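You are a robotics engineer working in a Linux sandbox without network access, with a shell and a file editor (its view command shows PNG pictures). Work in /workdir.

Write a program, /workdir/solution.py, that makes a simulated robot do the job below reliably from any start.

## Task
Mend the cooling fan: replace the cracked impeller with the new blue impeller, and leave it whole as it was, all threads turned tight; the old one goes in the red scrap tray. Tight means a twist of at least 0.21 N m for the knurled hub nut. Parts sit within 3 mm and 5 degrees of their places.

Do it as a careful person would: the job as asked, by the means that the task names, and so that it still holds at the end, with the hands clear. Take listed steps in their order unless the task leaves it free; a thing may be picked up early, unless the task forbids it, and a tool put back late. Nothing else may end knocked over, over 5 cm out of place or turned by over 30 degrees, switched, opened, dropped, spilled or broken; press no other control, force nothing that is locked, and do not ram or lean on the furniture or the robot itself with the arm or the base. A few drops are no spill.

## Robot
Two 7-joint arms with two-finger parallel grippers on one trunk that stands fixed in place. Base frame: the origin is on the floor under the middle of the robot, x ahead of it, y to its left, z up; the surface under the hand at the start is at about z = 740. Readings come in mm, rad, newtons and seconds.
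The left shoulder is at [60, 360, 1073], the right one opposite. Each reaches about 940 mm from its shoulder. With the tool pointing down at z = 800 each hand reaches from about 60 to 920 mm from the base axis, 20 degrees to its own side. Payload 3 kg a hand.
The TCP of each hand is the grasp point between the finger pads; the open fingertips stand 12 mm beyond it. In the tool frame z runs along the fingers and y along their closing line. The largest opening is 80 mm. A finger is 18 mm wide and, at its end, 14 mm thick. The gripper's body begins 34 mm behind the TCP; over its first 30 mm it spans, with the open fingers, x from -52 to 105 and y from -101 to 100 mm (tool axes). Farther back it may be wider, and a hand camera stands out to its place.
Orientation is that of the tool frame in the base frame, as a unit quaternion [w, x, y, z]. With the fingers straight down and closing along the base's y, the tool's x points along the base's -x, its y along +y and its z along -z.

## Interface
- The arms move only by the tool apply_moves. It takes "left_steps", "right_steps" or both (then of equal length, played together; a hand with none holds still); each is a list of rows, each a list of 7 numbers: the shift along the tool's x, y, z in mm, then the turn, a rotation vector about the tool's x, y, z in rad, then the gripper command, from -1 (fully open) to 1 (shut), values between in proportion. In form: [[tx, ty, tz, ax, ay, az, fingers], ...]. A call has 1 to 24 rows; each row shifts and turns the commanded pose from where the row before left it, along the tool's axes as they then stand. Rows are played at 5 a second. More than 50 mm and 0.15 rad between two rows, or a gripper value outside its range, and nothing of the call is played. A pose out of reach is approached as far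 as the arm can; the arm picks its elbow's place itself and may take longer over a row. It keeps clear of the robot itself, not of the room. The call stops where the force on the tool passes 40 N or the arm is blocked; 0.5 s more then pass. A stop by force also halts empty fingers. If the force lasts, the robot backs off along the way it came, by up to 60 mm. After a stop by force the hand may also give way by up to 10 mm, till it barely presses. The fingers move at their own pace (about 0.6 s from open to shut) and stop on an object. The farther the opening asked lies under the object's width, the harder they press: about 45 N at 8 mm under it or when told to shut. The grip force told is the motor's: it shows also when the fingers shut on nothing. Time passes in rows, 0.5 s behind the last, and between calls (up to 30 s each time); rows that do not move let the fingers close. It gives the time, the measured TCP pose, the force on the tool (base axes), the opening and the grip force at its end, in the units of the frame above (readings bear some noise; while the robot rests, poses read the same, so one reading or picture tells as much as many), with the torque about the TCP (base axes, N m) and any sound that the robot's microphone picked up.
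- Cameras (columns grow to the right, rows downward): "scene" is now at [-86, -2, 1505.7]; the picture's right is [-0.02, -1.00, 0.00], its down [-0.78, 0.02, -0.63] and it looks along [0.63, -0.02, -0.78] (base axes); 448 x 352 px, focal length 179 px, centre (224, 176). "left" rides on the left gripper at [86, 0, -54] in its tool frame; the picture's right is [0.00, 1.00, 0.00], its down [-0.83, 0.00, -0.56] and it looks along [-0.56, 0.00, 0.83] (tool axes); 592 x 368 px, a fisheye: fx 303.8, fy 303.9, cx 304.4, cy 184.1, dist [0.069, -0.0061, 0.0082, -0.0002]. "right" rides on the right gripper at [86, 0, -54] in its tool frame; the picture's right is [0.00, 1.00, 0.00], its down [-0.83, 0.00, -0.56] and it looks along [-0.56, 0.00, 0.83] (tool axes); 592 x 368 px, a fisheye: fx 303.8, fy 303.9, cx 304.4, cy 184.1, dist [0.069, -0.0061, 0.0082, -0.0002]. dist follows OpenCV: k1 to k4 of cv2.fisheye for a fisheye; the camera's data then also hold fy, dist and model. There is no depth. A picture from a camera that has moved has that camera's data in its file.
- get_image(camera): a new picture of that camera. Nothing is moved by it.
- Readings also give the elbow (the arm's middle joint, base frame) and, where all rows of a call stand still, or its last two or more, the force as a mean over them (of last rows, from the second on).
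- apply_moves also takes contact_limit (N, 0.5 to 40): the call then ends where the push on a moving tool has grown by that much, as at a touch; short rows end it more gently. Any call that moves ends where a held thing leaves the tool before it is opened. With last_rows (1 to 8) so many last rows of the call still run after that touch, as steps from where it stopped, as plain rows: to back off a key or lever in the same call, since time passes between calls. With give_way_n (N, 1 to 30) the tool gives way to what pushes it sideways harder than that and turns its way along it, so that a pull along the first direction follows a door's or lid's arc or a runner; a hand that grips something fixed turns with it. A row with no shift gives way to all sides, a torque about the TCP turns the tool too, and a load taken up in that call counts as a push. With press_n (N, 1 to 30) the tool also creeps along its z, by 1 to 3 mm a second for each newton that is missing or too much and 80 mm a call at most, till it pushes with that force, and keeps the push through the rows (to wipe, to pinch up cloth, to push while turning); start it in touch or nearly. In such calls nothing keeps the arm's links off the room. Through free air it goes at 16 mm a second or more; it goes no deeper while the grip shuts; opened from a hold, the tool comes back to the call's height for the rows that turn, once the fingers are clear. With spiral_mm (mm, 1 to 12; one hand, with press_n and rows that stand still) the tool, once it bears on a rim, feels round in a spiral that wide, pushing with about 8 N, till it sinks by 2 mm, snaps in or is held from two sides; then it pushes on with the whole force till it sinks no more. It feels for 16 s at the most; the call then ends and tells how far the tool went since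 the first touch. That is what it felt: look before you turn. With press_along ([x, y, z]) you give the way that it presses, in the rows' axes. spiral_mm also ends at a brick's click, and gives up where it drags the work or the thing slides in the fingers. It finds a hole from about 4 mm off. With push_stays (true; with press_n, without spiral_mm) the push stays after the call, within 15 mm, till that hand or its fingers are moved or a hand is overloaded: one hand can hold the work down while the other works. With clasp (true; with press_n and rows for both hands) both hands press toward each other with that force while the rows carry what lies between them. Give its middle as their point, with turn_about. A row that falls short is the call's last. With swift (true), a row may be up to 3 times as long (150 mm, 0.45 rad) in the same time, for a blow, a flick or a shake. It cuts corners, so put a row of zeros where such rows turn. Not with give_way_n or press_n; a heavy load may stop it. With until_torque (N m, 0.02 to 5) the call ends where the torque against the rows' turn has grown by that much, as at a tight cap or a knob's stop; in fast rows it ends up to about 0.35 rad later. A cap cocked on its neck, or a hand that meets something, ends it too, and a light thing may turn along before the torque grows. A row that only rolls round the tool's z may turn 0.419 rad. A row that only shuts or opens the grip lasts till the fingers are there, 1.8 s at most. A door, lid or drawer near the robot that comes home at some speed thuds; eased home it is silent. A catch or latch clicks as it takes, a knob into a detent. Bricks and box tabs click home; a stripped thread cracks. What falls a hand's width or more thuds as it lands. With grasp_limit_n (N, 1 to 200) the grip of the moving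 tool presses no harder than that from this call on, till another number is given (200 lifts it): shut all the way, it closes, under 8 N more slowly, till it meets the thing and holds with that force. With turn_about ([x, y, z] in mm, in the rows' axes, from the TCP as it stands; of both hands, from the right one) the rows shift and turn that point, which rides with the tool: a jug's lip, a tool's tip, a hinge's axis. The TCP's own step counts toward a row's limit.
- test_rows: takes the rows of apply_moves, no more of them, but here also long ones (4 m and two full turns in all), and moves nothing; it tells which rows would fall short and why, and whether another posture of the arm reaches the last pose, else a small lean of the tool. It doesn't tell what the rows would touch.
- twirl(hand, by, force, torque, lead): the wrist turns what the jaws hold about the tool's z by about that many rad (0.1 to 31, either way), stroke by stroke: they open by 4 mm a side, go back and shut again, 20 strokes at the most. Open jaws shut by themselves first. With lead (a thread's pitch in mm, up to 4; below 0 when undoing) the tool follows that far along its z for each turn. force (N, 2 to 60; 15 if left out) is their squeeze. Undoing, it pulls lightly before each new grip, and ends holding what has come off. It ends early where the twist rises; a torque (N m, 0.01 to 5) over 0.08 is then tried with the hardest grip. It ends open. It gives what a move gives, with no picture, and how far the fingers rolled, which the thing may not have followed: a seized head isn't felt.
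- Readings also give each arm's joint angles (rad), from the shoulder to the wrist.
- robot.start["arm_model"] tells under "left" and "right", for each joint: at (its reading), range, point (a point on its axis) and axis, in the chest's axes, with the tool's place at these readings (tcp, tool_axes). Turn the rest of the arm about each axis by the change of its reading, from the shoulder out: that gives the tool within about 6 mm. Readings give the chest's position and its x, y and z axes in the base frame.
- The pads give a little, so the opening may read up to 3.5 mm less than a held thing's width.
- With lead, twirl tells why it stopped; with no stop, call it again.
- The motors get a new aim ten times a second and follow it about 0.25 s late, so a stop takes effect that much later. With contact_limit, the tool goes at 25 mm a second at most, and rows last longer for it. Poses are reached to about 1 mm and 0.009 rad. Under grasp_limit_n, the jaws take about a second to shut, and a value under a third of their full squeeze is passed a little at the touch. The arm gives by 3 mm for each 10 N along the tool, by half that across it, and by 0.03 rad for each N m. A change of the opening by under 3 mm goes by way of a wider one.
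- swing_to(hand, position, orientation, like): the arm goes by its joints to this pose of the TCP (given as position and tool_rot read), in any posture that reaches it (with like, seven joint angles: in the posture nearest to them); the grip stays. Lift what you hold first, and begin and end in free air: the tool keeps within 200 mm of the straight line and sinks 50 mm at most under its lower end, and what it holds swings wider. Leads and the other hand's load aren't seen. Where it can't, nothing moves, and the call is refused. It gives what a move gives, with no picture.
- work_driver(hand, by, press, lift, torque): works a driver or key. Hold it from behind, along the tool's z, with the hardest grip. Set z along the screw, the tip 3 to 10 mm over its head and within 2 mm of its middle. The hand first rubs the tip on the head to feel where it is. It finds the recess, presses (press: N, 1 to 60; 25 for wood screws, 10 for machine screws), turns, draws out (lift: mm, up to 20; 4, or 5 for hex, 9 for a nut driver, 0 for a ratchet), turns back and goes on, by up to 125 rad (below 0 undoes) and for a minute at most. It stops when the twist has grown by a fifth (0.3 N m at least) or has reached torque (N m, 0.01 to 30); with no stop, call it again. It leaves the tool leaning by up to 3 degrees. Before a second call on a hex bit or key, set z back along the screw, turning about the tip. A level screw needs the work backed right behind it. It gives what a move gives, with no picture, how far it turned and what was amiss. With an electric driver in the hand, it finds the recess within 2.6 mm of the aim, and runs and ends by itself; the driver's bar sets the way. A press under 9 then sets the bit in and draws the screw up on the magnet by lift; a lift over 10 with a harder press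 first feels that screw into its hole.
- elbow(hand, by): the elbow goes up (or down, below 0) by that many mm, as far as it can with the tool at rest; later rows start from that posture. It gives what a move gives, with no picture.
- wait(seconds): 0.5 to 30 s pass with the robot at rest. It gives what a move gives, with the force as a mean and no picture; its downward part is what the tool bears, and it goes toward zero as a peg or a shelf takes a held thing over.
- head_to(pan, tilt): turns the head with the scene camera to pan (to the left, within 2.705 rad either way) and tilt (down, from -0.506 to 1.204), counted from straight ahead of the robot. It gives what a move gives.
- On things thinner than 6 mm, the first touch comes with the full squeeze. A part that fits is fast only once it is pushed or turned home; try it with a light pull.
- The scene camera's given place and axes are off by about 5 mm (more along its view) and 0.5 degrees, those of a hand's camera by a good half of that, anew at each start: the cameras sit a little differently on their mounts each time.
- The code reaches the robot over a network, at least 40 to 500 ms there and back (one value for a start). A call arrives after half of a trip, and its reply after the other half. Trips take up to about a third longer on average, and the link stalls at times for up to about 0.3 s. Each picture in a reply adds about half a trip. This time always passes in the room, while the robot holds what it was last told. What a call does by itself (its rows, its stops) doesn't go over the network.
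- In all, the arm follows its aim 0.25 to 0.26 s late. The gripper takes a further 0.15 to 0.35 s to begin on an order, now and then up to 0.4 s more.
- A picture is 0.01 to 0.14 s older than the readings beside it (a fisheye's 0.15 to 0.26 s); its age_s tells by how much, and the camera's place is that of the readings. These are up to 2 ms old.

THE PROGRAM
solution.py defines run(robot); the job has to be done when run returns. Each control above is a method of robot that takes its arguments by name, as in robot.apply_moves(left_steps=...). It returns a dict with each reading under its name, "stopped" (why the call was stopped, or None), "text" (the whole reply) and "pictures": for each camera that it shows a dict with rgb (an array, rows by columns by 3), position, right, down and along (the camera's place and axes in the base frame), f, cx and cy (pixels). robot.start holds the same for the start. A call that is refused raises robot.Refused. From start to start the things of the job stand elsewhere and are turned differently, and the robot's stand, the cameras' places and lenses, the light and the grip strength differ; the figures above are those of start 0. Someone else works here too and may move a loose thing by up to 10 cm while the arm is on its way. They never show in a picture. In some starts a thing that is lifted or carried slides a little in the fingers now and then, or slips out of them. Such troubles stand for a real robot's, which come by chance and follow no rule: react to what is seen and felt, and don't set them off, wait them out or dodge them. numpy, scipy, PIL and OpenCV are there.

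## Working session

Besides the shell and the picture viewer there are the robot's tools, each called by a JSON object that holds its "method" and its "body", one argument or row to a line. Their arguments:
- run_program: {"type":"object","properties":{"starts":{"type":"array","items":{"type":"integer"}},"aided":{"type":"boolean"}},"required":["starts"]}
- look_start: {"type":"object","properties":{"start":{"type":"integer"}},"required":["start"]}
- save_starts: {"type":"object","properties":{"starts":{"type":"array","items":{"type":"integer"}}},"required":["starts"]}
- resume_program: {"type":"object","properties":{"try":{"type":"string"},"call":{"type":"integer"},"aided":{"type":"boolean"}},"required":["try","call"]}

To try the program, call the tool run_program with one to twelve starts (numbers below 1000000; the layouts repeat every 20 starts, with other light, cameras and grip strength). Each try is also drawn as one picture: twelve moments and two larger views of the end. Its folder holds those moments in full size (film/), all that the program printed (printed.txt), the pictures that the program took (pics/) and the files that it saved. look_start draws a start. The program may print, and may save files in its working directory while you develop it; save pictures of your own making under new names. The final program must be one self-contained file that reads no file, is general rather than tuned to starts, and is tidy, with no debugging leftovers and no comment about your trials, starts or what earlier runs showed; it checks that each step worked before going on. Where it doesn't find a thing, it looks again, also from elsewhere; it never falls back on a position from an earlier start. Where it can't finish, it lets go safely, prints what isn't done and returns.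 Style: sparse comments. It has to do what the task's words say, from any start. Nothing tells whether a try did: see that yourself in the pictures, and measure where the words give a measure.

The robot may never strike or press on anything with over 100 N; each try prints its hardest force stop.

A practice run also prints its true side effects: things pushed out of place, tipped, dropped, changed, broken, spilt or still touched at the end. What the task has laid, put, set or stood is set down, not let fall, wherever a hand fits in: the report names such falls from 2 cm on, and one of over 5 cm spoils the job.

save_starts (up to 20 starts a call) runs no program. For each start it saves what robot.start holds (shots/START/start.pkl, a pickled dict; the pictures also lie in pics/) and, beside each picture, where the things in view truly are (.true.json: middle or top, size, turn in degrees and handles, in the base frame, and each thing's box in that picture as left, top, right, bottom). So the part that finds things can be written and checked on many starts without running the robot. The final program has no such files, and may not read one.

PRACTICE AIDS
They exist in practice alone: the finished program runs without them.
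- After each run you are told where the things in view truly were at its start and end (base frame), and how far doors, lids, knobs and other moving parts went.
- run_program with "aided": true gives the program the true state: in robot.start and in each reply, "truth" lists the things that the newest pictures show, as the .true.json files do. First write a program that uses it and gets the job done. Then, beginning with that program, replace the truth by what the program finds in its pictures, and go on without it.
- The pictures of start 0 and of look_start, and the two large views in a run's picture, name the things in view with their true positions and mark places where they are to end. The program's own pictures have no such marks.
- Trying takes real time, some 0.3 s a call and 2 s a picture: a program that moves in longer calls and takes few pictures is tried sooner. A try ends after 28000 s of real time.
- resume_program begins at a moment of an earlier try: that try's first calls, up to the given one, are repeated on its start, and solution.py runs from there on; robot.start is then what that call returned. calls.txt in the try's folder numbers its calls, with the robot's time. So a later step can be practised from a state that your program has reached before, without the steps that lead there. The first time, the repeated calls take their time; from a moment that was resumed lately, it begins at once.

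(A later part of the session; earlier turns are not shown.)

```bash
cd /workdir && ls && wc -l src/*.py && cat src/head.py src/arm.py
```

```text
__pycache__
base.py
cam.py
data.py
e1.py
e10.py
e11.py
e12.py
e13.py
e14.py
e15.py
e2.py
e3.py
e4.py
e5.py
e6.py
e7.py
e8.py
e9.py
fallback_candidate.py
g1.py
g2.py
g3.py
g4.py
g5.py
g6.py
g7.py
g8.py
geo1.py
geo2.py
geo3.py
geo4.py
geo5.py
kin.py
lib.py
mk.sh
mont.py
mounts.pkl
mounts2.pkl
mounts3.pkl
pics
runs
shots
solution.py
src
src_027
start0
t1.py
t2.py
t3.py
v
  146 src/aided.py
  157 src/arm.py
   57 src/dev.py
   76 src/head.py
   38 src/inject.py
  509 src/job.py
  132 src/motion.py
  132 src/motion_old.py
   99 src/parts.py
  143 src/vision.py
   16 src/x1.py
   21 src/x2.py
   10 src/x3.py
 1536 total
import contextlib

import cv2
import numpy as np
from scipy.ndimage import gaussian_filter1d
from scipy.optimize import least_squares
from scipy.spatial.transform import Rotation

UP = np.array([0.0, 0.0, 1.0])
REACH = 775.0

# Joint angles that choose a posture with the elbow up: the hand pointing down, and slanting forward with its camera on top.
UPRIGHT = [-0.1, -0.25, -0.15, 2.65, 0.0, 0.7, -0.2]
SLANTED = [0.9, 0.6, 0.0, 2.1, -1.8, 0.7, -0.5]

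# Heights of the parts' undersides.
TABLE = 740.0
TRAY_FLOOR = TABLE + 4
IMPELLER_SEAT = TABLE + 16
NUT_SEAT = TABLE + 48
GUARD_SEAT = TABLE + 49
SHAFT_TIP = TABLE + 59
CARRY = TABLE + 82


class Trouble(Exception):
    pass


def turn(*vector):
    return Rotation.from_rotvec(vector).as_matrix()


def pointing_down(yaw, pitch=0.0):
    return turn(0, 0, yaw) @ turn(0, pitch, 0) @ np.diag([-1.0, 1.0, -1.0])


def wrap(angle, period=2 * np.pi):
    return (angle + period / 2) % period - period / 2


def heading(angle):
    return np.array([np.cos(angle), np.sin(angle)])


def at(xy, z):
    return np.array([xy[0], xy[1], z], float)


def apart(one, other):
    return np.linalg.norm(np.asarray(one)[..., :2] - np.asarray(other)[..., :2], axis=-1)


def lattice(step, *spans):
    steps = [np.arange(-(span // step), span // step + 1) * float(step) for span in spans]
    return np.stack(np.meshgrid(*steps), -1).reshape(-1, 3)


# A pose is x, y, z of the middle of a part's underside, its lean about x and y, and its spin.
def level(xy, z, spin=0.0):
    return np.r_[at(xy, z), 0, 0, spin]


def attitude(pose):
    return turn(pose[3], pose[4], 0) @ turn(0, 0, pose[5])


def placed(pose, points):
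    return points @ attitude(pose).T + pose[:3]


def pose_of(place, axes):
    lean = np.cross(UP, axes[:, 2])
    lean *= np.arccos(np.clip(axes[2, 2], -1, 1)) / (np.linalg.norm(lean) + 1e-9)
    spun = turn(*-lean) @ axes
    return np.r_[place, lean[:2], np.arctan2(spun[1, 0], spun[0, 0])]


class Arm:
    def __init__(self, robot, name):
        self.robot, self.name = robot, name
        self.side = 1 if name == "left" else -1
        self.home = at((450, 460 * self.side), 960)
        self.fingers = -1.0
        self.load = None
        self.read(robot.start)
        picture = robot.start["pictures"][name]
        self.mount = np.r_[[picture[key] @ (picture["position"] - self.place) for key in ("right", "down", "along")], 0, 0, 0]
        self.calibrated = False

    def read(self, reply):
        self.reply = reply  #dbg
        w, x, y, z = reply[self.name + "_tool_rot"]
        self.axes = Rotation.from_quat([x, y, z, w]).as_matrix()
        self.place = np.array(reply[self.name + "_position"], float)
        self.width = reply[self.name + "_grip_width"]
        self.force = np.array(reply.get(self.name + "_mean force", reply[self.name + "_wrist_force"]))
        self.twist = reply[self.name + "_ft_torque"][2]
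        # The last joint tells which whole turn the yaw is on.
        rough = self.bearing(self.place) + self.side * reply[self.name + "_joint angles"][6]
        self.yaw = rough + wrap(np.arctan2(-self.axes[0, 1], self.axes[1, 1]) - rough)
        self.pitch = np.arcsin(np.clip(self.axes[2, 0], -1, 1))

    def bearing(self, point):
        return np.arctan2(point[1] - 360 * self.side, point[0] - 60)

    def stretch(self, points):
        return apart(points, (60, 360 * self.side))

    def near(self, xy):
        """The nearest place over which the hand can point down."""
        shoulder = np.array([60, 360 * self.side])
        return shoulder + (xy - shoulder) * np.clip(self.stretch(xy), 300, REACH + 15) / self.stretch(xy)

    def mid_yaw(self, point):
        """The middle of the wrist's range over a point; it turns 2.5 rad either way from there."""
        return self.bearing(point) - self.side * np.pi / 4

    def play(self, steps, **options):
        """Plays rows of six numbers; tells whether they were cut short."""
        self.heard = ""
        for first in range(0, len(steps), 24):
            rows = [[float(value) for value in step] + [self.fingers] for step in steps[first:first + 24]]
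            before = self.place
            reply = self.robot.apply_moves(**{self.name + "_steps": rows}, **options)
            self.read(reply)
            note(self, options)  #dbg
            self.heard += " ".join(line for line in reply["text"].split("\n") if line.startswith("heard"))
            if self.load:
                self.load.pose = pose_of(self.place + self.axes @ self.offset, self.axes @ self.seating)
            if self.load and (self.width < self.load.width - 8 or "left the tool" in reply["text"]):
                part, self.load = self.load, None
                part.pose[:2] += (before - self.place)[:2] * min(0.5, 70 / (apart(before, self.place) + 1))
                raise Trouble("the %s slipped out of the %s hand" % (part.name, self.name))
            if reply["stopped"] or "out of reach" in reply["text"]:
                return True
        return False

    def go(self, goal, yaw=None, pitch=0.0, step=40.0, **options):
        yaw = self.yaw if yaw is None else yaw
        shift = goal - self.place
        askew = Rotation.from_matrix(pointing_down(self.yaw, self.pitch).T @ self.axes).as_rotvec()
        swing = np.hypot(yaw - self.yaw, pitch - self.pitch) + np.linalg.norm(askew)
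        count = int(max(np.linalg.norm(shift) / step, swing / 0.13)) + 1
        steps, axes = [], self.axes
        for share in np.arange(1, count + 1) / count:
            after = pointing_down(self.yaw + (yaw - self.yaw) * share, self.pitch + (pitch - self.pitch) * share)
            after = after @ turn(*askew * (1 - share))
            steps.append([*(axes.T @ shift / count), *Rotation.from_matrix(axes.T @ after).as_rotvec()])
            axes = after
        return self.play(steps, **options)

    def reach(self, goal, yaw=None, pitch=0.0, within=8.0):
        """A move through free air, repeated until it is as exact as asked."""
        yaw = self.yaw if yaw is None else yaw
        for _ in range(5):
            self.go(goal, yaw, pitch)
            if apart(self.place, goal) < within and abs(self.place[2] - goal[2]) < within + 0.7:
                return
        if np.linalg.norm(self.place - goal) > 8:
            raise Trouble("the %s hand can't get to %s" % (self.name, goal.round()))

    def swing(self, goal, yaw, pitch, posture):
        x, y, z, w = Rotation.from_matrix(pointing_down(yaw, pitch)).as_quat().tolist()
        self.read(self.robot.swing_to(hand=self.name, position=goal.tolist(), orientation=[w, x, y, z], like=posture))
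        note(self, {})  #dbg

    def shift(self, vector, step=10.0, **options):
        count = int(np.linalg.norm(vector) / step) + 1
        return self.play([[*(self.axes.T @ vector / count), 0, 0, 0]] * count, **options)

    def lower(self, by, limit=3.0, step=2.0):
        """Tells whether it touched something on the way."""
        return self.shift(-by * UP, step, contact_limit=limit)

    def rise(self, z, step=25.0):
        if z > self.place[2] + 1:
            self.shift((z - self.place[2]) * UP, step)

    def rolls(self, yaw, step=0.4):
        count = int(abs(yaw - self.yaw) / step) + 1
        return [[0, 0, 0, 0, 0, (self.yaw - yaw) / count]] * count

    def rest(self, rows=1, **options):
        return self.play([[0] * 6] * rows, **options)

    def open(self, width):
        self.load = None
        self.fingers = 1 - width / 40
        self.rest()

    def shut(self):
        self.fingers = 1.0
        self.rest(grasp_limit_n=200)

    def retire(self):
        if np.linalg.norm(self.place - self.home) > 20:
            self.rise(900)
            self.swing(self.home, 0.0, 0.0, UPRIGHT)

    def look(self):
        self.rest()
        reply = self.robot.get_image(camera=self.name)
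        record(self, reply, self.name)  #dbg
        return View(reply["pictures"][self.name], self.place, self.mount)

    def hold(self, part):
        """Notes how the part sits in the fingers."""
        self.load, part.stray = part, True
        self.offset, self.seating = self.axes.T @ (part.pose[:3] - self.place), self.axes.T @ attitude(part.pose)

    def carry(self, xy, z, yaw=None, within=8.0):
        """Brings the held part upright to a place."""
        yaw = self.yaw if yaw is None else yaw
        pitch = np.arctan2(self.seating[0, 2], -self.seating[2, 2])
        pitch = np.clip(pitch, -0.35, 0.6) * (abs(pitch) > 0.04)
        self.reach(at(xy, z) - pointing_down(yaw, pitch) @ self.offset, yaw, pitch, within)

    def fits(self, width):
        return abs(self.width - width) < 3

    def held_fast(self):
        """A light pull, which grows until the thing in the fingers comes along or clearly holds."""
        start = self.place[2]
        for _ in range(14):
            self.play([[0, 0, -1, 0, 0, 0], [0] * 6, [0] * 6])
            dbg("  pull", self.place[2] - start, self.force)  #dbg
            if self.force[2] < -4:
                break
            if self.place[2] > start + 2.5:
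                return False
        self.shift(-1.5 * UP)
        return True
```

```bash
cd /workdir && cat src/job.py
```

```text
class Job:
    def __init__(self, robot):
        self.robot = robot
        self.arms = [Arm(robot, "left"), Arm(robot, "right")]
        self.housing, self.guard, self.nut, self.tray = make_housing(), make_guard(), make_nut(), make_tray()
        self.old, self.new = make_impeller("cracked impeller", BEIGE), make_impeller("blue impeller", BLUE)
        self.guard.fast = self.nut.fast = True
        self.bad_spots, self.tried_sides = [], []

    # Looking

    def overview(self):
        reply = self.robot.get_image(camera="scene")
        record(None, reply, "scene")  #dbg
        picture = reply["pictures"]["scene"]
        return View(picture, picture["position"], np.zeros(6))

    def nearest(self, *places):
        return min(self.arms, key=lambda arm: arm.stretch(places).max())

    def call(self, arm):
        for other in self.arms:
            if other is not arm:
                other.retire()
        arm.rise(865)

    def find(self, arm, part):
        """Finds a part with a hand's camera, and ends above it."""
        self.call(arm)
        for attempt in range(7):
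            expected = part.xy
            arm.reach(at(arm.near(expected - (20, 0)), max(min(part.z, SHAFT_TIP) + part.height + 100, 865)), 0.0)
            view = arm.look()
            if not (part.hunt(view, 110) if part.stray else part.locate(view, 120) or part.width and part.locate(view, 80, 8)):
                self.seek(arm, part, attempt)
            elif apart(part.xy, expected) < 25:
                return
        raise Trouble("the %s isn't to be found" % part.name)

    def seek(self, arm, part, attempt):
        """Looks from higher up, and each time from another side."""
        yaw = (0.0, 1.0, -1.0)[attempt % 3]
        arm.reach(at(arm.near(part.xy - 130 * heading(yaw)), 1030 if part.period else 950), yaw)
        view = arm.look()
        if not part.locate(view, 260) and part.width and part.hunt(view, 200):
            part.stray = True

    def calibrate(self, arm, part):
        """Works out how the hand's camera really sits, from views all round a part whose height is known."""
        z = part.z
        self.find(arm, part)
        views = []
        for side, above in ((1.8, 100), (1.8, 30), (-0.3, 30), (-0.3, 100), (-2.4, 100), (-2.4, 30)):
            yaw = arm.mid_yaw(part.xy) + arm.side * side
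            arm.reach(at(part.xy - 20 * (above > 50) * heading(yaw), z + part.height + above), yaw)
            views.append(arm.look())
        nominal, slack = arm.mount.copy(), [15, 15, 0, 0, 0, 0.2]
        pose, _ = fit([views[0], *views[3:5]], part.outline, level(part.xy, z, part.pose[5]), slack, (25, 12, 6), True)
        pose, share = fit(views, part.shape, pose, slack, (8, 4, 3, 2), True)
        dbg("calibrated", arm.name, arm.mount - nominal, share)  #dbg
        if share < 0.6:
            arm.mount[:], part.pose[2] = nominal, z
            raise Trouble("the views of the %s don't agree" % part.name)
        part.pose, part.stray, arm.calibrated = pose, False, True

    def free_spot(self, part, arms):
        """Bare table in reach of these arms, with room for the hand beside the fan."""
        view = self.overview()
        grid = np.stack([*np.mgrid[200:900:5, -550:550:5], np.full((140, 220), TABLE)], -1)
        rgb = cv2.GaussianBlur(view.sample(view.project(grid)), None, 1.2)
        hue = rgb / (rgb.sum(-1, keepdims=True) + 1)
        from_fan = apart(grid, self.housing.xy)
        table = np.median(hue[(from_fan < 220) & (rgb[..., 1] > rgb[..., 0])], axis=0)
        bare = np.linalg.norm(hue - table, axis=-1) < 0.03
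        for other in {self.housing, self.guard, self.nut, self.old, self.new} - {part}:
            bare &= apart(grid, other.xy) > other.radius + 10
        for spot in self.bad_spots:
            bare &= apart(grid, spot) > 30
        room = 5 * cv2.distanceTransform(np.pad(bare, 1).astype(np.uint8), cv2.DIST_L2, 5)[1:-1, 1:-1]
        stretch = np.max([arm.stretch(grid) for arm in arms], axis=0)
        lack = np.max([part.radius + 35 - room, 225 - from_fan, stretch - REACH + 80, 350 - grid[..., 0],
                       *(340 - arm.stretch(grid) for arm in arms)], axis=0)
        cost = (20 * np.maximum(lack, 0) + 2 * np.maximum(90 - room, 0) + from_fan + 0.3 * stretch
                + np.maximum(grid[..., 0] - self.housing.xy[0] + 60, 0))
        best = np.unravel_index(cost.argmin(), cost.shape)
        dbg("spot", part.name, grid[best], lack[best], room[best])  #dbg
        if lack[best] > 25:
            raise Trouble("there is no room for the " + part.name)
        return grid[best][:2]

    def on_shaft(self, part):
        return apart(part.xy, self.housing.xy) < 4

    def sits(self, part, z):
        return apart(part.xy, self.housing.xy) < 2.5 and abs(part.z - z) < 2 and part.lean < 0.06

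    # Handling

    def stance(self, arm, part):
        """The hand's yaw and pitch for a part as it lies."""
        middle, outward = arm.mid_yaw(part.xy), part.xy - self.housing.xy
        if part is self.nut and part.z < NUT_SEAT - 4 and np.hypot(*outward) < 220:
            yaw, pitch = np.arctan2(*outward[::-1]), 0.5 * (np.hypot(*outward) > 86)
        elif part.lean > 0.12 and part is not self.nut:
            yaw, pitch = np.arctan2(-part.pose[3], part.pose[4]), part.lean
        else:
            return 0.0, 0.0
        swing = wrap(yaw - middle)
        if abs(swing) < 2.5:
            return middle + swing, pitch
        return middle + wrap(swing, np.pi), -pitch * (part is not self.nut)

    def grasp(self, arm, part, yaw, pitch=0.0):
        def grip(pose):
            return placed(pose, part.height / 2 * UP) + (part.grip - part.height / 2) * back

        back = -pointing_down(yaw, pitch)[:, 2]
        arm.open(part.width + (18 if part.period else 12))
        for _ in range(4):
            aim = part.pose.copy()
            arm.reach(grip(aim) + max(28, SHAFT_TIP + 18 - grip(aim)[2]) * back, yaw, pitch, within=0.7)
            if not part.locate(arm.look(), 24, 4, 0.45):
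                raise Trouble("the %s isn't under the hand" % part.name)
            if apart(part.xy, aim) < 1:
                break
        touched = arm.go(grip(part.pose), yaw, pitch, step=4, contact_limit=3)
        arm.shut()
        dbg("  grasp", part.name, touched, arm.place - grip(part.pose), arm.width, np.degrees([yaw, pitch]))  #dbg
        if not arm.fits(part.width):
            raise Trouble("the fingers missed the " + part.name)
        arm.hold(part)

    def lift(self, arm):
        arm.play([[*arm.axes[2] * 4, 0, 0, 0]] * 2 + [[0] * 6] * 2)
        part = arm.load
        dbg("  weight", arm.force)  #dbg
        if arm.force[2] < -4:
            arm.shift(-8 * UP, 2)
            part.fast = self.on_shaft(part)
            arm.open(part.width + 18)
            raise Trouble("the %s is stuck" % part.name)
        part.fast = False
        arm.rise(arm.place[2] + CARRY + part.radius * np.sin(part.lean) - part.z, 10)
        if abs(arm.pitch) > 0.1:
            arm.reach(arm.place)
        self.check_hold(arm)

    def check_hold(self, arm):
        """Measures the held part anew, since it may have slid."""
        view = arm.look()
        part = arm.load
        if part.locate(view, 0, 8, 0.35):
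            arm.hold(part)
        dbg("  hold", part.name, arm.offset, np.degrees(part.pose[3:]))  #dbg
        return view

    def put_down(self, arm, floor):
        part = arm.load
        arm.lower(part.z - floor - 16, step=5) or arm.lower(26)
        dbg("  put", part.name, arm.load.z - floor)  #dbg
        if arm.load.z > floor + 14:
            self.bad_spots.append(part.xy)
            raise Trouble("something is in the way under the " + part.name)
        part.pose, part.stray = level(part.xy, floor, part.pose[5]), False
        arm.open(part.width + 18)
        arm.rise(865)

    def park(self, arm, arms=None):
        spot = self.free_spot(arm.load, arms or [arm])
        arm.carry(spot, CARRY, np.clip(arm.yaw, arm.mid_yaw(spot) - 1.5, arm.mid_yaw(spot) + 1.5))
        self.put_down(arm, TABLE)

    def pick(self, arm, part, goal=None):
        if not arm.calibrated:
            self.calibrate(arm, part)
        if goal:
            self.find(arm, goal)
        self.find(arm, part)
        self.grasp(arm, part, *self.stance(arm, part))
        self.lift(arm)

    def set_aside(self, part):
        """Picks up a part that has gone astray, and lays it flat on the table."""
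        if part.stray:
            arm = min(self.arms, key=lambda arm: (not arm.calibrated, arm.stretch(part.xy)))
            self.pick(arm, part)
            self.park(arm)

    def fetch(self, part, goal):
        """Lifts a part with a hand that also reaches the goal; if none does, it goes by way of the table."""
        self.set_aside(part)
        arm = self.nearest(part.xy, goal.xy)
        if arm.stretch([part.xy, goal.xy]).max() > REACH:
            arm = self.nearest(part.xy)
            self.pick(arm, part)
            self.park(arm, self.arms)
            arm = self.nearest(goal.xy)
        self.pick(arm, part, goal)
        return arm

    def offer(self, arm, mark, z, yaw):
        """Holds the carried part exactly over the shaft, whose place a mark on the fan shows."""
        part = arm.load
        arm.carry(self.housing.xy, CARRY, yaw())
        for _ in range(5):
            arm.carry(self.housing.xy, z, yaw(), within=0.4)
            self.follow(mark, self.check_hold(arm))
            dbg("  offer", part.pose[:2] - self.housing.xy, np.degrees(yaw() - arm.yaw))  #dbg
            if apart(part.xy, self.housing.xy) < 0.5 and abs(yaw() - arm.yaw) < 0.025:
                break

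    def follow(self, mark, view):
        """Keeps track of the fan, which creeps on the table."""
        mark.pose[:2] = self.housing.xy
        if not mark.locate(view, 12, enough=0.33):
            raise Trouble("the fan isn't where it was")
        self.housing.pose[:2] = mark.xy

    def yaw_for(self, arm, spin):
        """A yaw within the wrist's range that gives the held part this spin, or one that looks alike."""
        part, middle = arm.load, arm.mid_yaw(self.housing.xy)
        swing = wrap(arm.yaw + spin - part.pose[5] - middle)
        return middle + (swing if abs(swing) < 2 else wrap(swing, part.period))

    def recover(self):
        """Sets down whatever is held and takes the hands away."""
        for arm in self.arms:
            try:
                if arm.load:
                    self.lift(arm)
                    self.park(arm)
            except (Trouble, self.robot.Refused):
                if arm.load:
                    height, arm.load = arm.load.z - TABLE, None
                    arm.lower(height + 10, step=4)
            if arm.fingers > 0.9:
                arm.open(min(arm.width + 18, 80))
            arm.retire()

    # The steps

    def survey(self):
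        for arm in self.arms:
            arm.retire()
        view, places = self.overview(), lattice(8, 330, 560, 0) + (570, 0, 0)
        for part, z in ((self.tray, TABLE), (self.new, TABLE), (self.guard, GUARD_SEAT)):
            part.pose = best_match(view, part.outline, level((0, 0), z), places, part.spins[::6], 9)
            places = places[apart(places, part.xy) > 130]
        for arm in sorted(self.arms, key=lambda arm: -arm.stretch(self.guard.xy)):
            if not arm.calibrated and arm.stretch(self.guard.xy) < REACH:
                self.calibrate(arm, self.guard)
        if not any(arm.calibrated for arm in self.arms):
            raise Trouble("the fan isn't within reach")
        self.guard_spin = self.guard.pose[5]
        self.housing.pose = level(self.guard.xy, TABLE)
        self.old.pose = level(self.guard.xy, IMPELLER_SEAT)
        self.nut.pose = level(self.guard.xy, NUT_SEAT)

    def remove_guard(self):
        if self.guard.fast:
            arm = self.nearest(self.guard.xy)
            self.find(arm, self.guard)
            self.unclip(arm)
            self.lift(arm)
            self.park(arm)
        self.set_aside(self.guard)

    def free_side(self, helper):
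        """The direction, from the fan, in which the helping hand has room."""
        def merit(angle):
            body = [self.guard.xy + out * heading(angle) + aside * heading(angle + np.pi / 2)
                    for out in (130, 180) for aside in range(-100, 101, 20)]
            gaps = [apart(body, part.xy).min() - part.radius for part in (self.new, self.tray)]
            tried = sum(abs(angle - other) < 0.1 for other in self.tried_sides)
            return min(*gaps, 35) - 10 * abs(angle - np.pi - 0.15 * helper.side) - 12 * tried

        self.tried_sides.append(max(np.pi + helper.side * np.radians(np.arange(-15, 31, 5)), key=merit))
        dbg("holder at", helper.name, np.degrees(self.tried_sides[-1]), merit(self.tried_sides[-1]) + 12)  #dbg
        return self.tried_sides[-1]

    def unclip(self, arm):
        """One hand pulls the guard while the other holds the housing down by its foot."""
        helper, guard = self.arms[self.arms[0] is arm], self.guard
        angle, pitch = self.free_side(helper), np.radians(48)
        self.grasp(arm, guard, angle - np.pi * (1 + arm.side))
        fan = self.housing.pose[:2] = guard.xy

        def beside(out, up):
            return at(fan + out * heading(angle), TABLE + up)

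        helper.shut()
        helper.swing(beside(190, 170), angle, pitch, SLANTED)
        dbg("  staged", helper.reply[helper.name + "_joint angles"], helper.reply[helper.name + "_elbow"])  #dbg
        try:
            helper.reach(beside(135, 55), None, pitch)
            helper.go(beside(104, 20), None, pitch, contact_limit=4)
            helper.go(beside(100, 18), None, pitch, contact_limit=4)
            touched = helper.go(beside(84, 18), None, pitch, 2, contact_limit=3)
            dbg("  holder", touched, apart(helper.place, fan), helper.place[2], helper.reply[helper.name + "_joint angles"])  #dbg
            if not touched or apart(helper.place, fan) > 98:
                raise Trouble("the housing's foot is out of reach")
            for _ in range(6):
                helper.shift(-1.2 * UP)
                dbg("  press", apart(helper.place, fan), helper.place[2], helper.force)  #dbg
                if helper.force[2] > 8:
                    break
            arm.rest()
            for _ in range(10):
                arm.shift(1.5 * UP)
                dbg("  unclip", arm.place[2], arm.force, arm.width, arm.reply[helper.name + "_wrist_force"])  #dbg
                if "pop" in arm.heard or guard.z > GUARD_SEAT + 5 and arm.force[2] > -4:
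                    guard.fast = False
                    return
            arm.lower(guard.z - GUARD_SEAT + 3)
            raise Trouble("the guard doesn't come off")
        finally:
            helper.rest()
            helper.go(beside(135, 55), None, pitch)
            helper.go(beside(190, 170), None, pitch)
            helper.retire()

    def regrip(self, arm, impeller, yaw):
        """Lets go of the nut on the shaft, rolls to a yaw and stands round it again."""
        nut = self.nut
        arm.load, arm.fingers = None, -0.1
        arm.play([[0] * 6, [0, 0, -6, 0, 0, 0]] + arm.rolls(yaw))
        view = arm.look()
        self.follow(impeller, view)
        pose = best_match(view, nut.shape, level(self.housing.xy, NUT_SEAT + 5), lattice(1, 0, 0, 8), [0], 2)
        nut.pose, share = fit([view], nut.shape, pose, [0.1, 0.1, 5, 0, 0, 0], (6, 3, 3))
        seen(nut, view, nut.pose, share, -1)  #dbg
        if share < 0.4:
            nut.fast, nut.stray = False, True
            raise Trouble("the nut isn't on the shaft")
        arm.reach(at(self.housing.xy, max(nut.z + 13, NUT_SEAT + 18)), yaw, within=0.7)

    def stroke(self, arm, yaw, **options):
        arm.fingers = 1.0
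        stopped = arm.play([[0] * 6] + arm.rolls(yaw, 0.36), press_n=5, give_way_n=2, grasp_limit_n=25, **options)
        dbg("  stroke", self.nut.z, stopped, arm.place, arm.width, arm.twist, np.degrees(arm.yaw - yaw))  #dbg
        if not arm.fits(self.nut.width):
            raise Trouble("the fingers lost the nut")
        return stopped

    def hover(self, arm, impeller, swing):
        """Brings the open hand over the nut on the shaft; tells the middle of the wrist's range there."""
        self.find(arm, self.housing)
        impeller.pose[:2] = self.housing.xy
        self.find(arm, impeller)
        middle = arm.mid_yaw(self.housing.xy)
        arm.open(44)
        arm.reach(at(self.housing.xy, SHAFT_TIP + 28), middle + swing)
        return middle

    def remove_nut(self):
        arm, nut = self.nearest(self.housing.xy), self.nut
        if nut.fast:
            middle = self.hover(arm, self.old, -2.35)
            self.old_spin = self.old.pose[5]
            for _ in range(16):
                self.regrip(arm, self.old, middle - 2.35)
                self.stroke(arm, middle + 2.35)
                depth = arm.place[2] - nut.z
                if nut.z > NUT_SEAT + 6 and not arm.held_fast():
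                    break
            else:
                raise Trouble("the nut doesn't come off")
            arm.shut()
            nut.pose, nut.fast = level(arm.place, arm.place[2] - depth + 1), False
            arm.hold(nut)
            self.lift(arm)
            self.park(arm)
        self.set_aside(nut)

    def scrap_impeller(self):
        old, tray = self.old, self.tray
        arm = self.fetch(old, tray)
        arm.carry(tray.xy, CARRY, 0.0)
        aim = tray.xy
        if tray.locate(self.check_hold(arm), 120, enough=0.35) and apart(tray.xy, aim) > 5:
            arm.carry(tray.xy, CARRY)
        self.put_down(arm, TRAY_FLOOR)
        self.find(arm, tray)
        if not old.locate(arm.look(), 40, 8) or apart(old.xy, tray.xy) > 25 or old.z > TRAY_FLOOR + 5:
            old.stray = True
            raise Trouble("the cracked impeller doesn't lie in the tray")

    def fit_impeller(self):
        new = self.new
        arm = self.fetch(new, self.housing)
        for _ in range(3):
            self.offer(arm, self.housing, SHAFT_TIP + 12, lambda: self.yaw_for(arm, self.old_spin))
            arm.lower(new.z - IMPELLER_SEAT + 9)
            if arm.load.z > SHAFT_TIP - 15:
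                dbg("  spiral", new.z)  #dbg
                arm.rest(2, press_n=4, spiral_mm=4)
                arm.lower(arm.load.z - IMPELLER_SEAT + 9)
            dbg("  seated", arm.load.z)  #dbg
            if arm.load.z < IMPELLER_SEAT + 9:
                break
            self.lift(arm)
        else:
            raise Trouble("the blue impeller doesn't go onto the shaft")
        arm.open(new.width + 18)
        arm.rise(890)
        view = arm.look()
        if not (self.housing.locate(view, 12) and new.locate(view, 4, 8) and self.sits(new, IMPELLER_SEAT)):
            raise Trouble("the blue impeller doesn't sit on the shaft")
        new.pose, new.stray = level(new.xy, IMPELLER_SEAT, new.pose[5]), False

    def start_nut(self):
        nut = self.nut
        arm = self.fetch(nut, self.housing)
        middle = arm.mid_yaw(self.housing.xy)
        for attempt in range(3):
            self.offer(arm, self.new, SHAFT_TIP + 12, lambda: middle + 2.35)
            arm.lower(nut.z - SHAFT_TIP + 14)
            dbg("  nut touch", arm.load.z)  #dbg
            if attempt:
                arm.rest(2, press_n=4, spiral_mm=3)
            self.stroke(arm, middle - 2.35, until_torque=0.12)
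            if arm.held_fast():
                nut.fast = True
                return arm, middle
            arm.shut()
            self.lift(arm)
        raise Trouble("the nut doesn't take the thread")

    def fit_nut(self):
        nut = self.nut
        if nut.fast:
            arm = self.nearest(self.housing.xy)
            middle = self.hover(arm, self.new, 2.35)
        else:
            arm, middle = self.start_nut()
        for _ in range(16):
            self.regrip(arm, self.new, middle + 2.35)
            if self.stroke(arm, middle - 2.35, until_torque=0.12) and nut.z < NUT_SEAT + 2:
                break
        else:
            raise Trouble("the nut doesn't go home")
        self.regrip(arm, self.new, middle)
        arm.shut()
        arm.rest(2, press_n=10)
        twists = [0.0]
        while len(twists) < 32 and np.mean(twists[-2:]) < 0.31:
            arm.play([[0, 0, 0, 0, 0, 0.025], [0] * 6], press_n=10)
            twists.append(arm.twist)
            gauge(arm, middle)  #dbg
        dbg("  tighten", nut.z, arm.place, np.degrees(middle - arm.yaw), twists)  #dbg
        arm.open(44)
        arm.rise(870)
        if np.mean(twists[-2:]) < 0.31:
            raise Trouble("the nut isn't tight")
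        self.follow(self.new, arm.look())
        nut.pose = level(self.housing.xy, NUT_SEAT)

    def fit_guard(self):
        guard = self.guard
        if guard.fast:
            self.remove_guard()
        arm = self.fetch(guard, self.housing)
        spin = self.guard_spin + wrap(self.new.pose[5] - self.old_spin, self.new.period)
        self.offer(arm, self.nut, GUARD_SEAT + 28, lambda: self.yaw_for(arm, spin))
        for limit in (6, 12, 20):
            arm.lower(arm.load.z - GUARD_SEAT + 10, limit)
            dbg("  guard down", arm.load.z, arm.heard)  #dbg
            if arm.held_fast():
                break
        else:
            raise Trouble("the guard doesn't clip on")
        guard.fast = True
        arm.open(guard.width + 18)
        arm.rise(910)
        if not (guard.locate(arm.look(), 4, 8) and self.sits(guard, GUARD_SEAT)):
            raise Trouble("the guard doesn't sit on the housing")
        arm.retire()


def run(robot):
    job = Job(robot)
    steps = [("find the fan", job.survey),
             ("take the guard off", job.remove_guard),
             ("undo the hub nut", job.remove_nut),
             ("put the cracked impeller in the tray", job.scrap_impeller),
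             ("put the blue impeller on the shaft", job.fit_impeller),
             ("screw the hub nut tight", job.fit_nut),
             ("clip the guard on", job.fit_guard)]
    setbacks = 0
    while steps and setbacks < 6:
        try:
            if setbacks:
                job.recover()
            phase(job, steps[0][0])  #dbg
            steps[0][1]()
            steps.pop(0)
            setbacks = 0
        except (Trouble, robot.Refused) as trouble:
            print("While trying to %s: %s" % (steps[0][0], trouble))
            mishap(job)  #dbg
            setbacks += 1
    if steps:
        print("Not done: " + ", ".join(name for name, _ in steps))
        with contextlib.suppress(Trouble, robot.Refused):
            job.recover()
    else:
        print("The fan is mended.")
```

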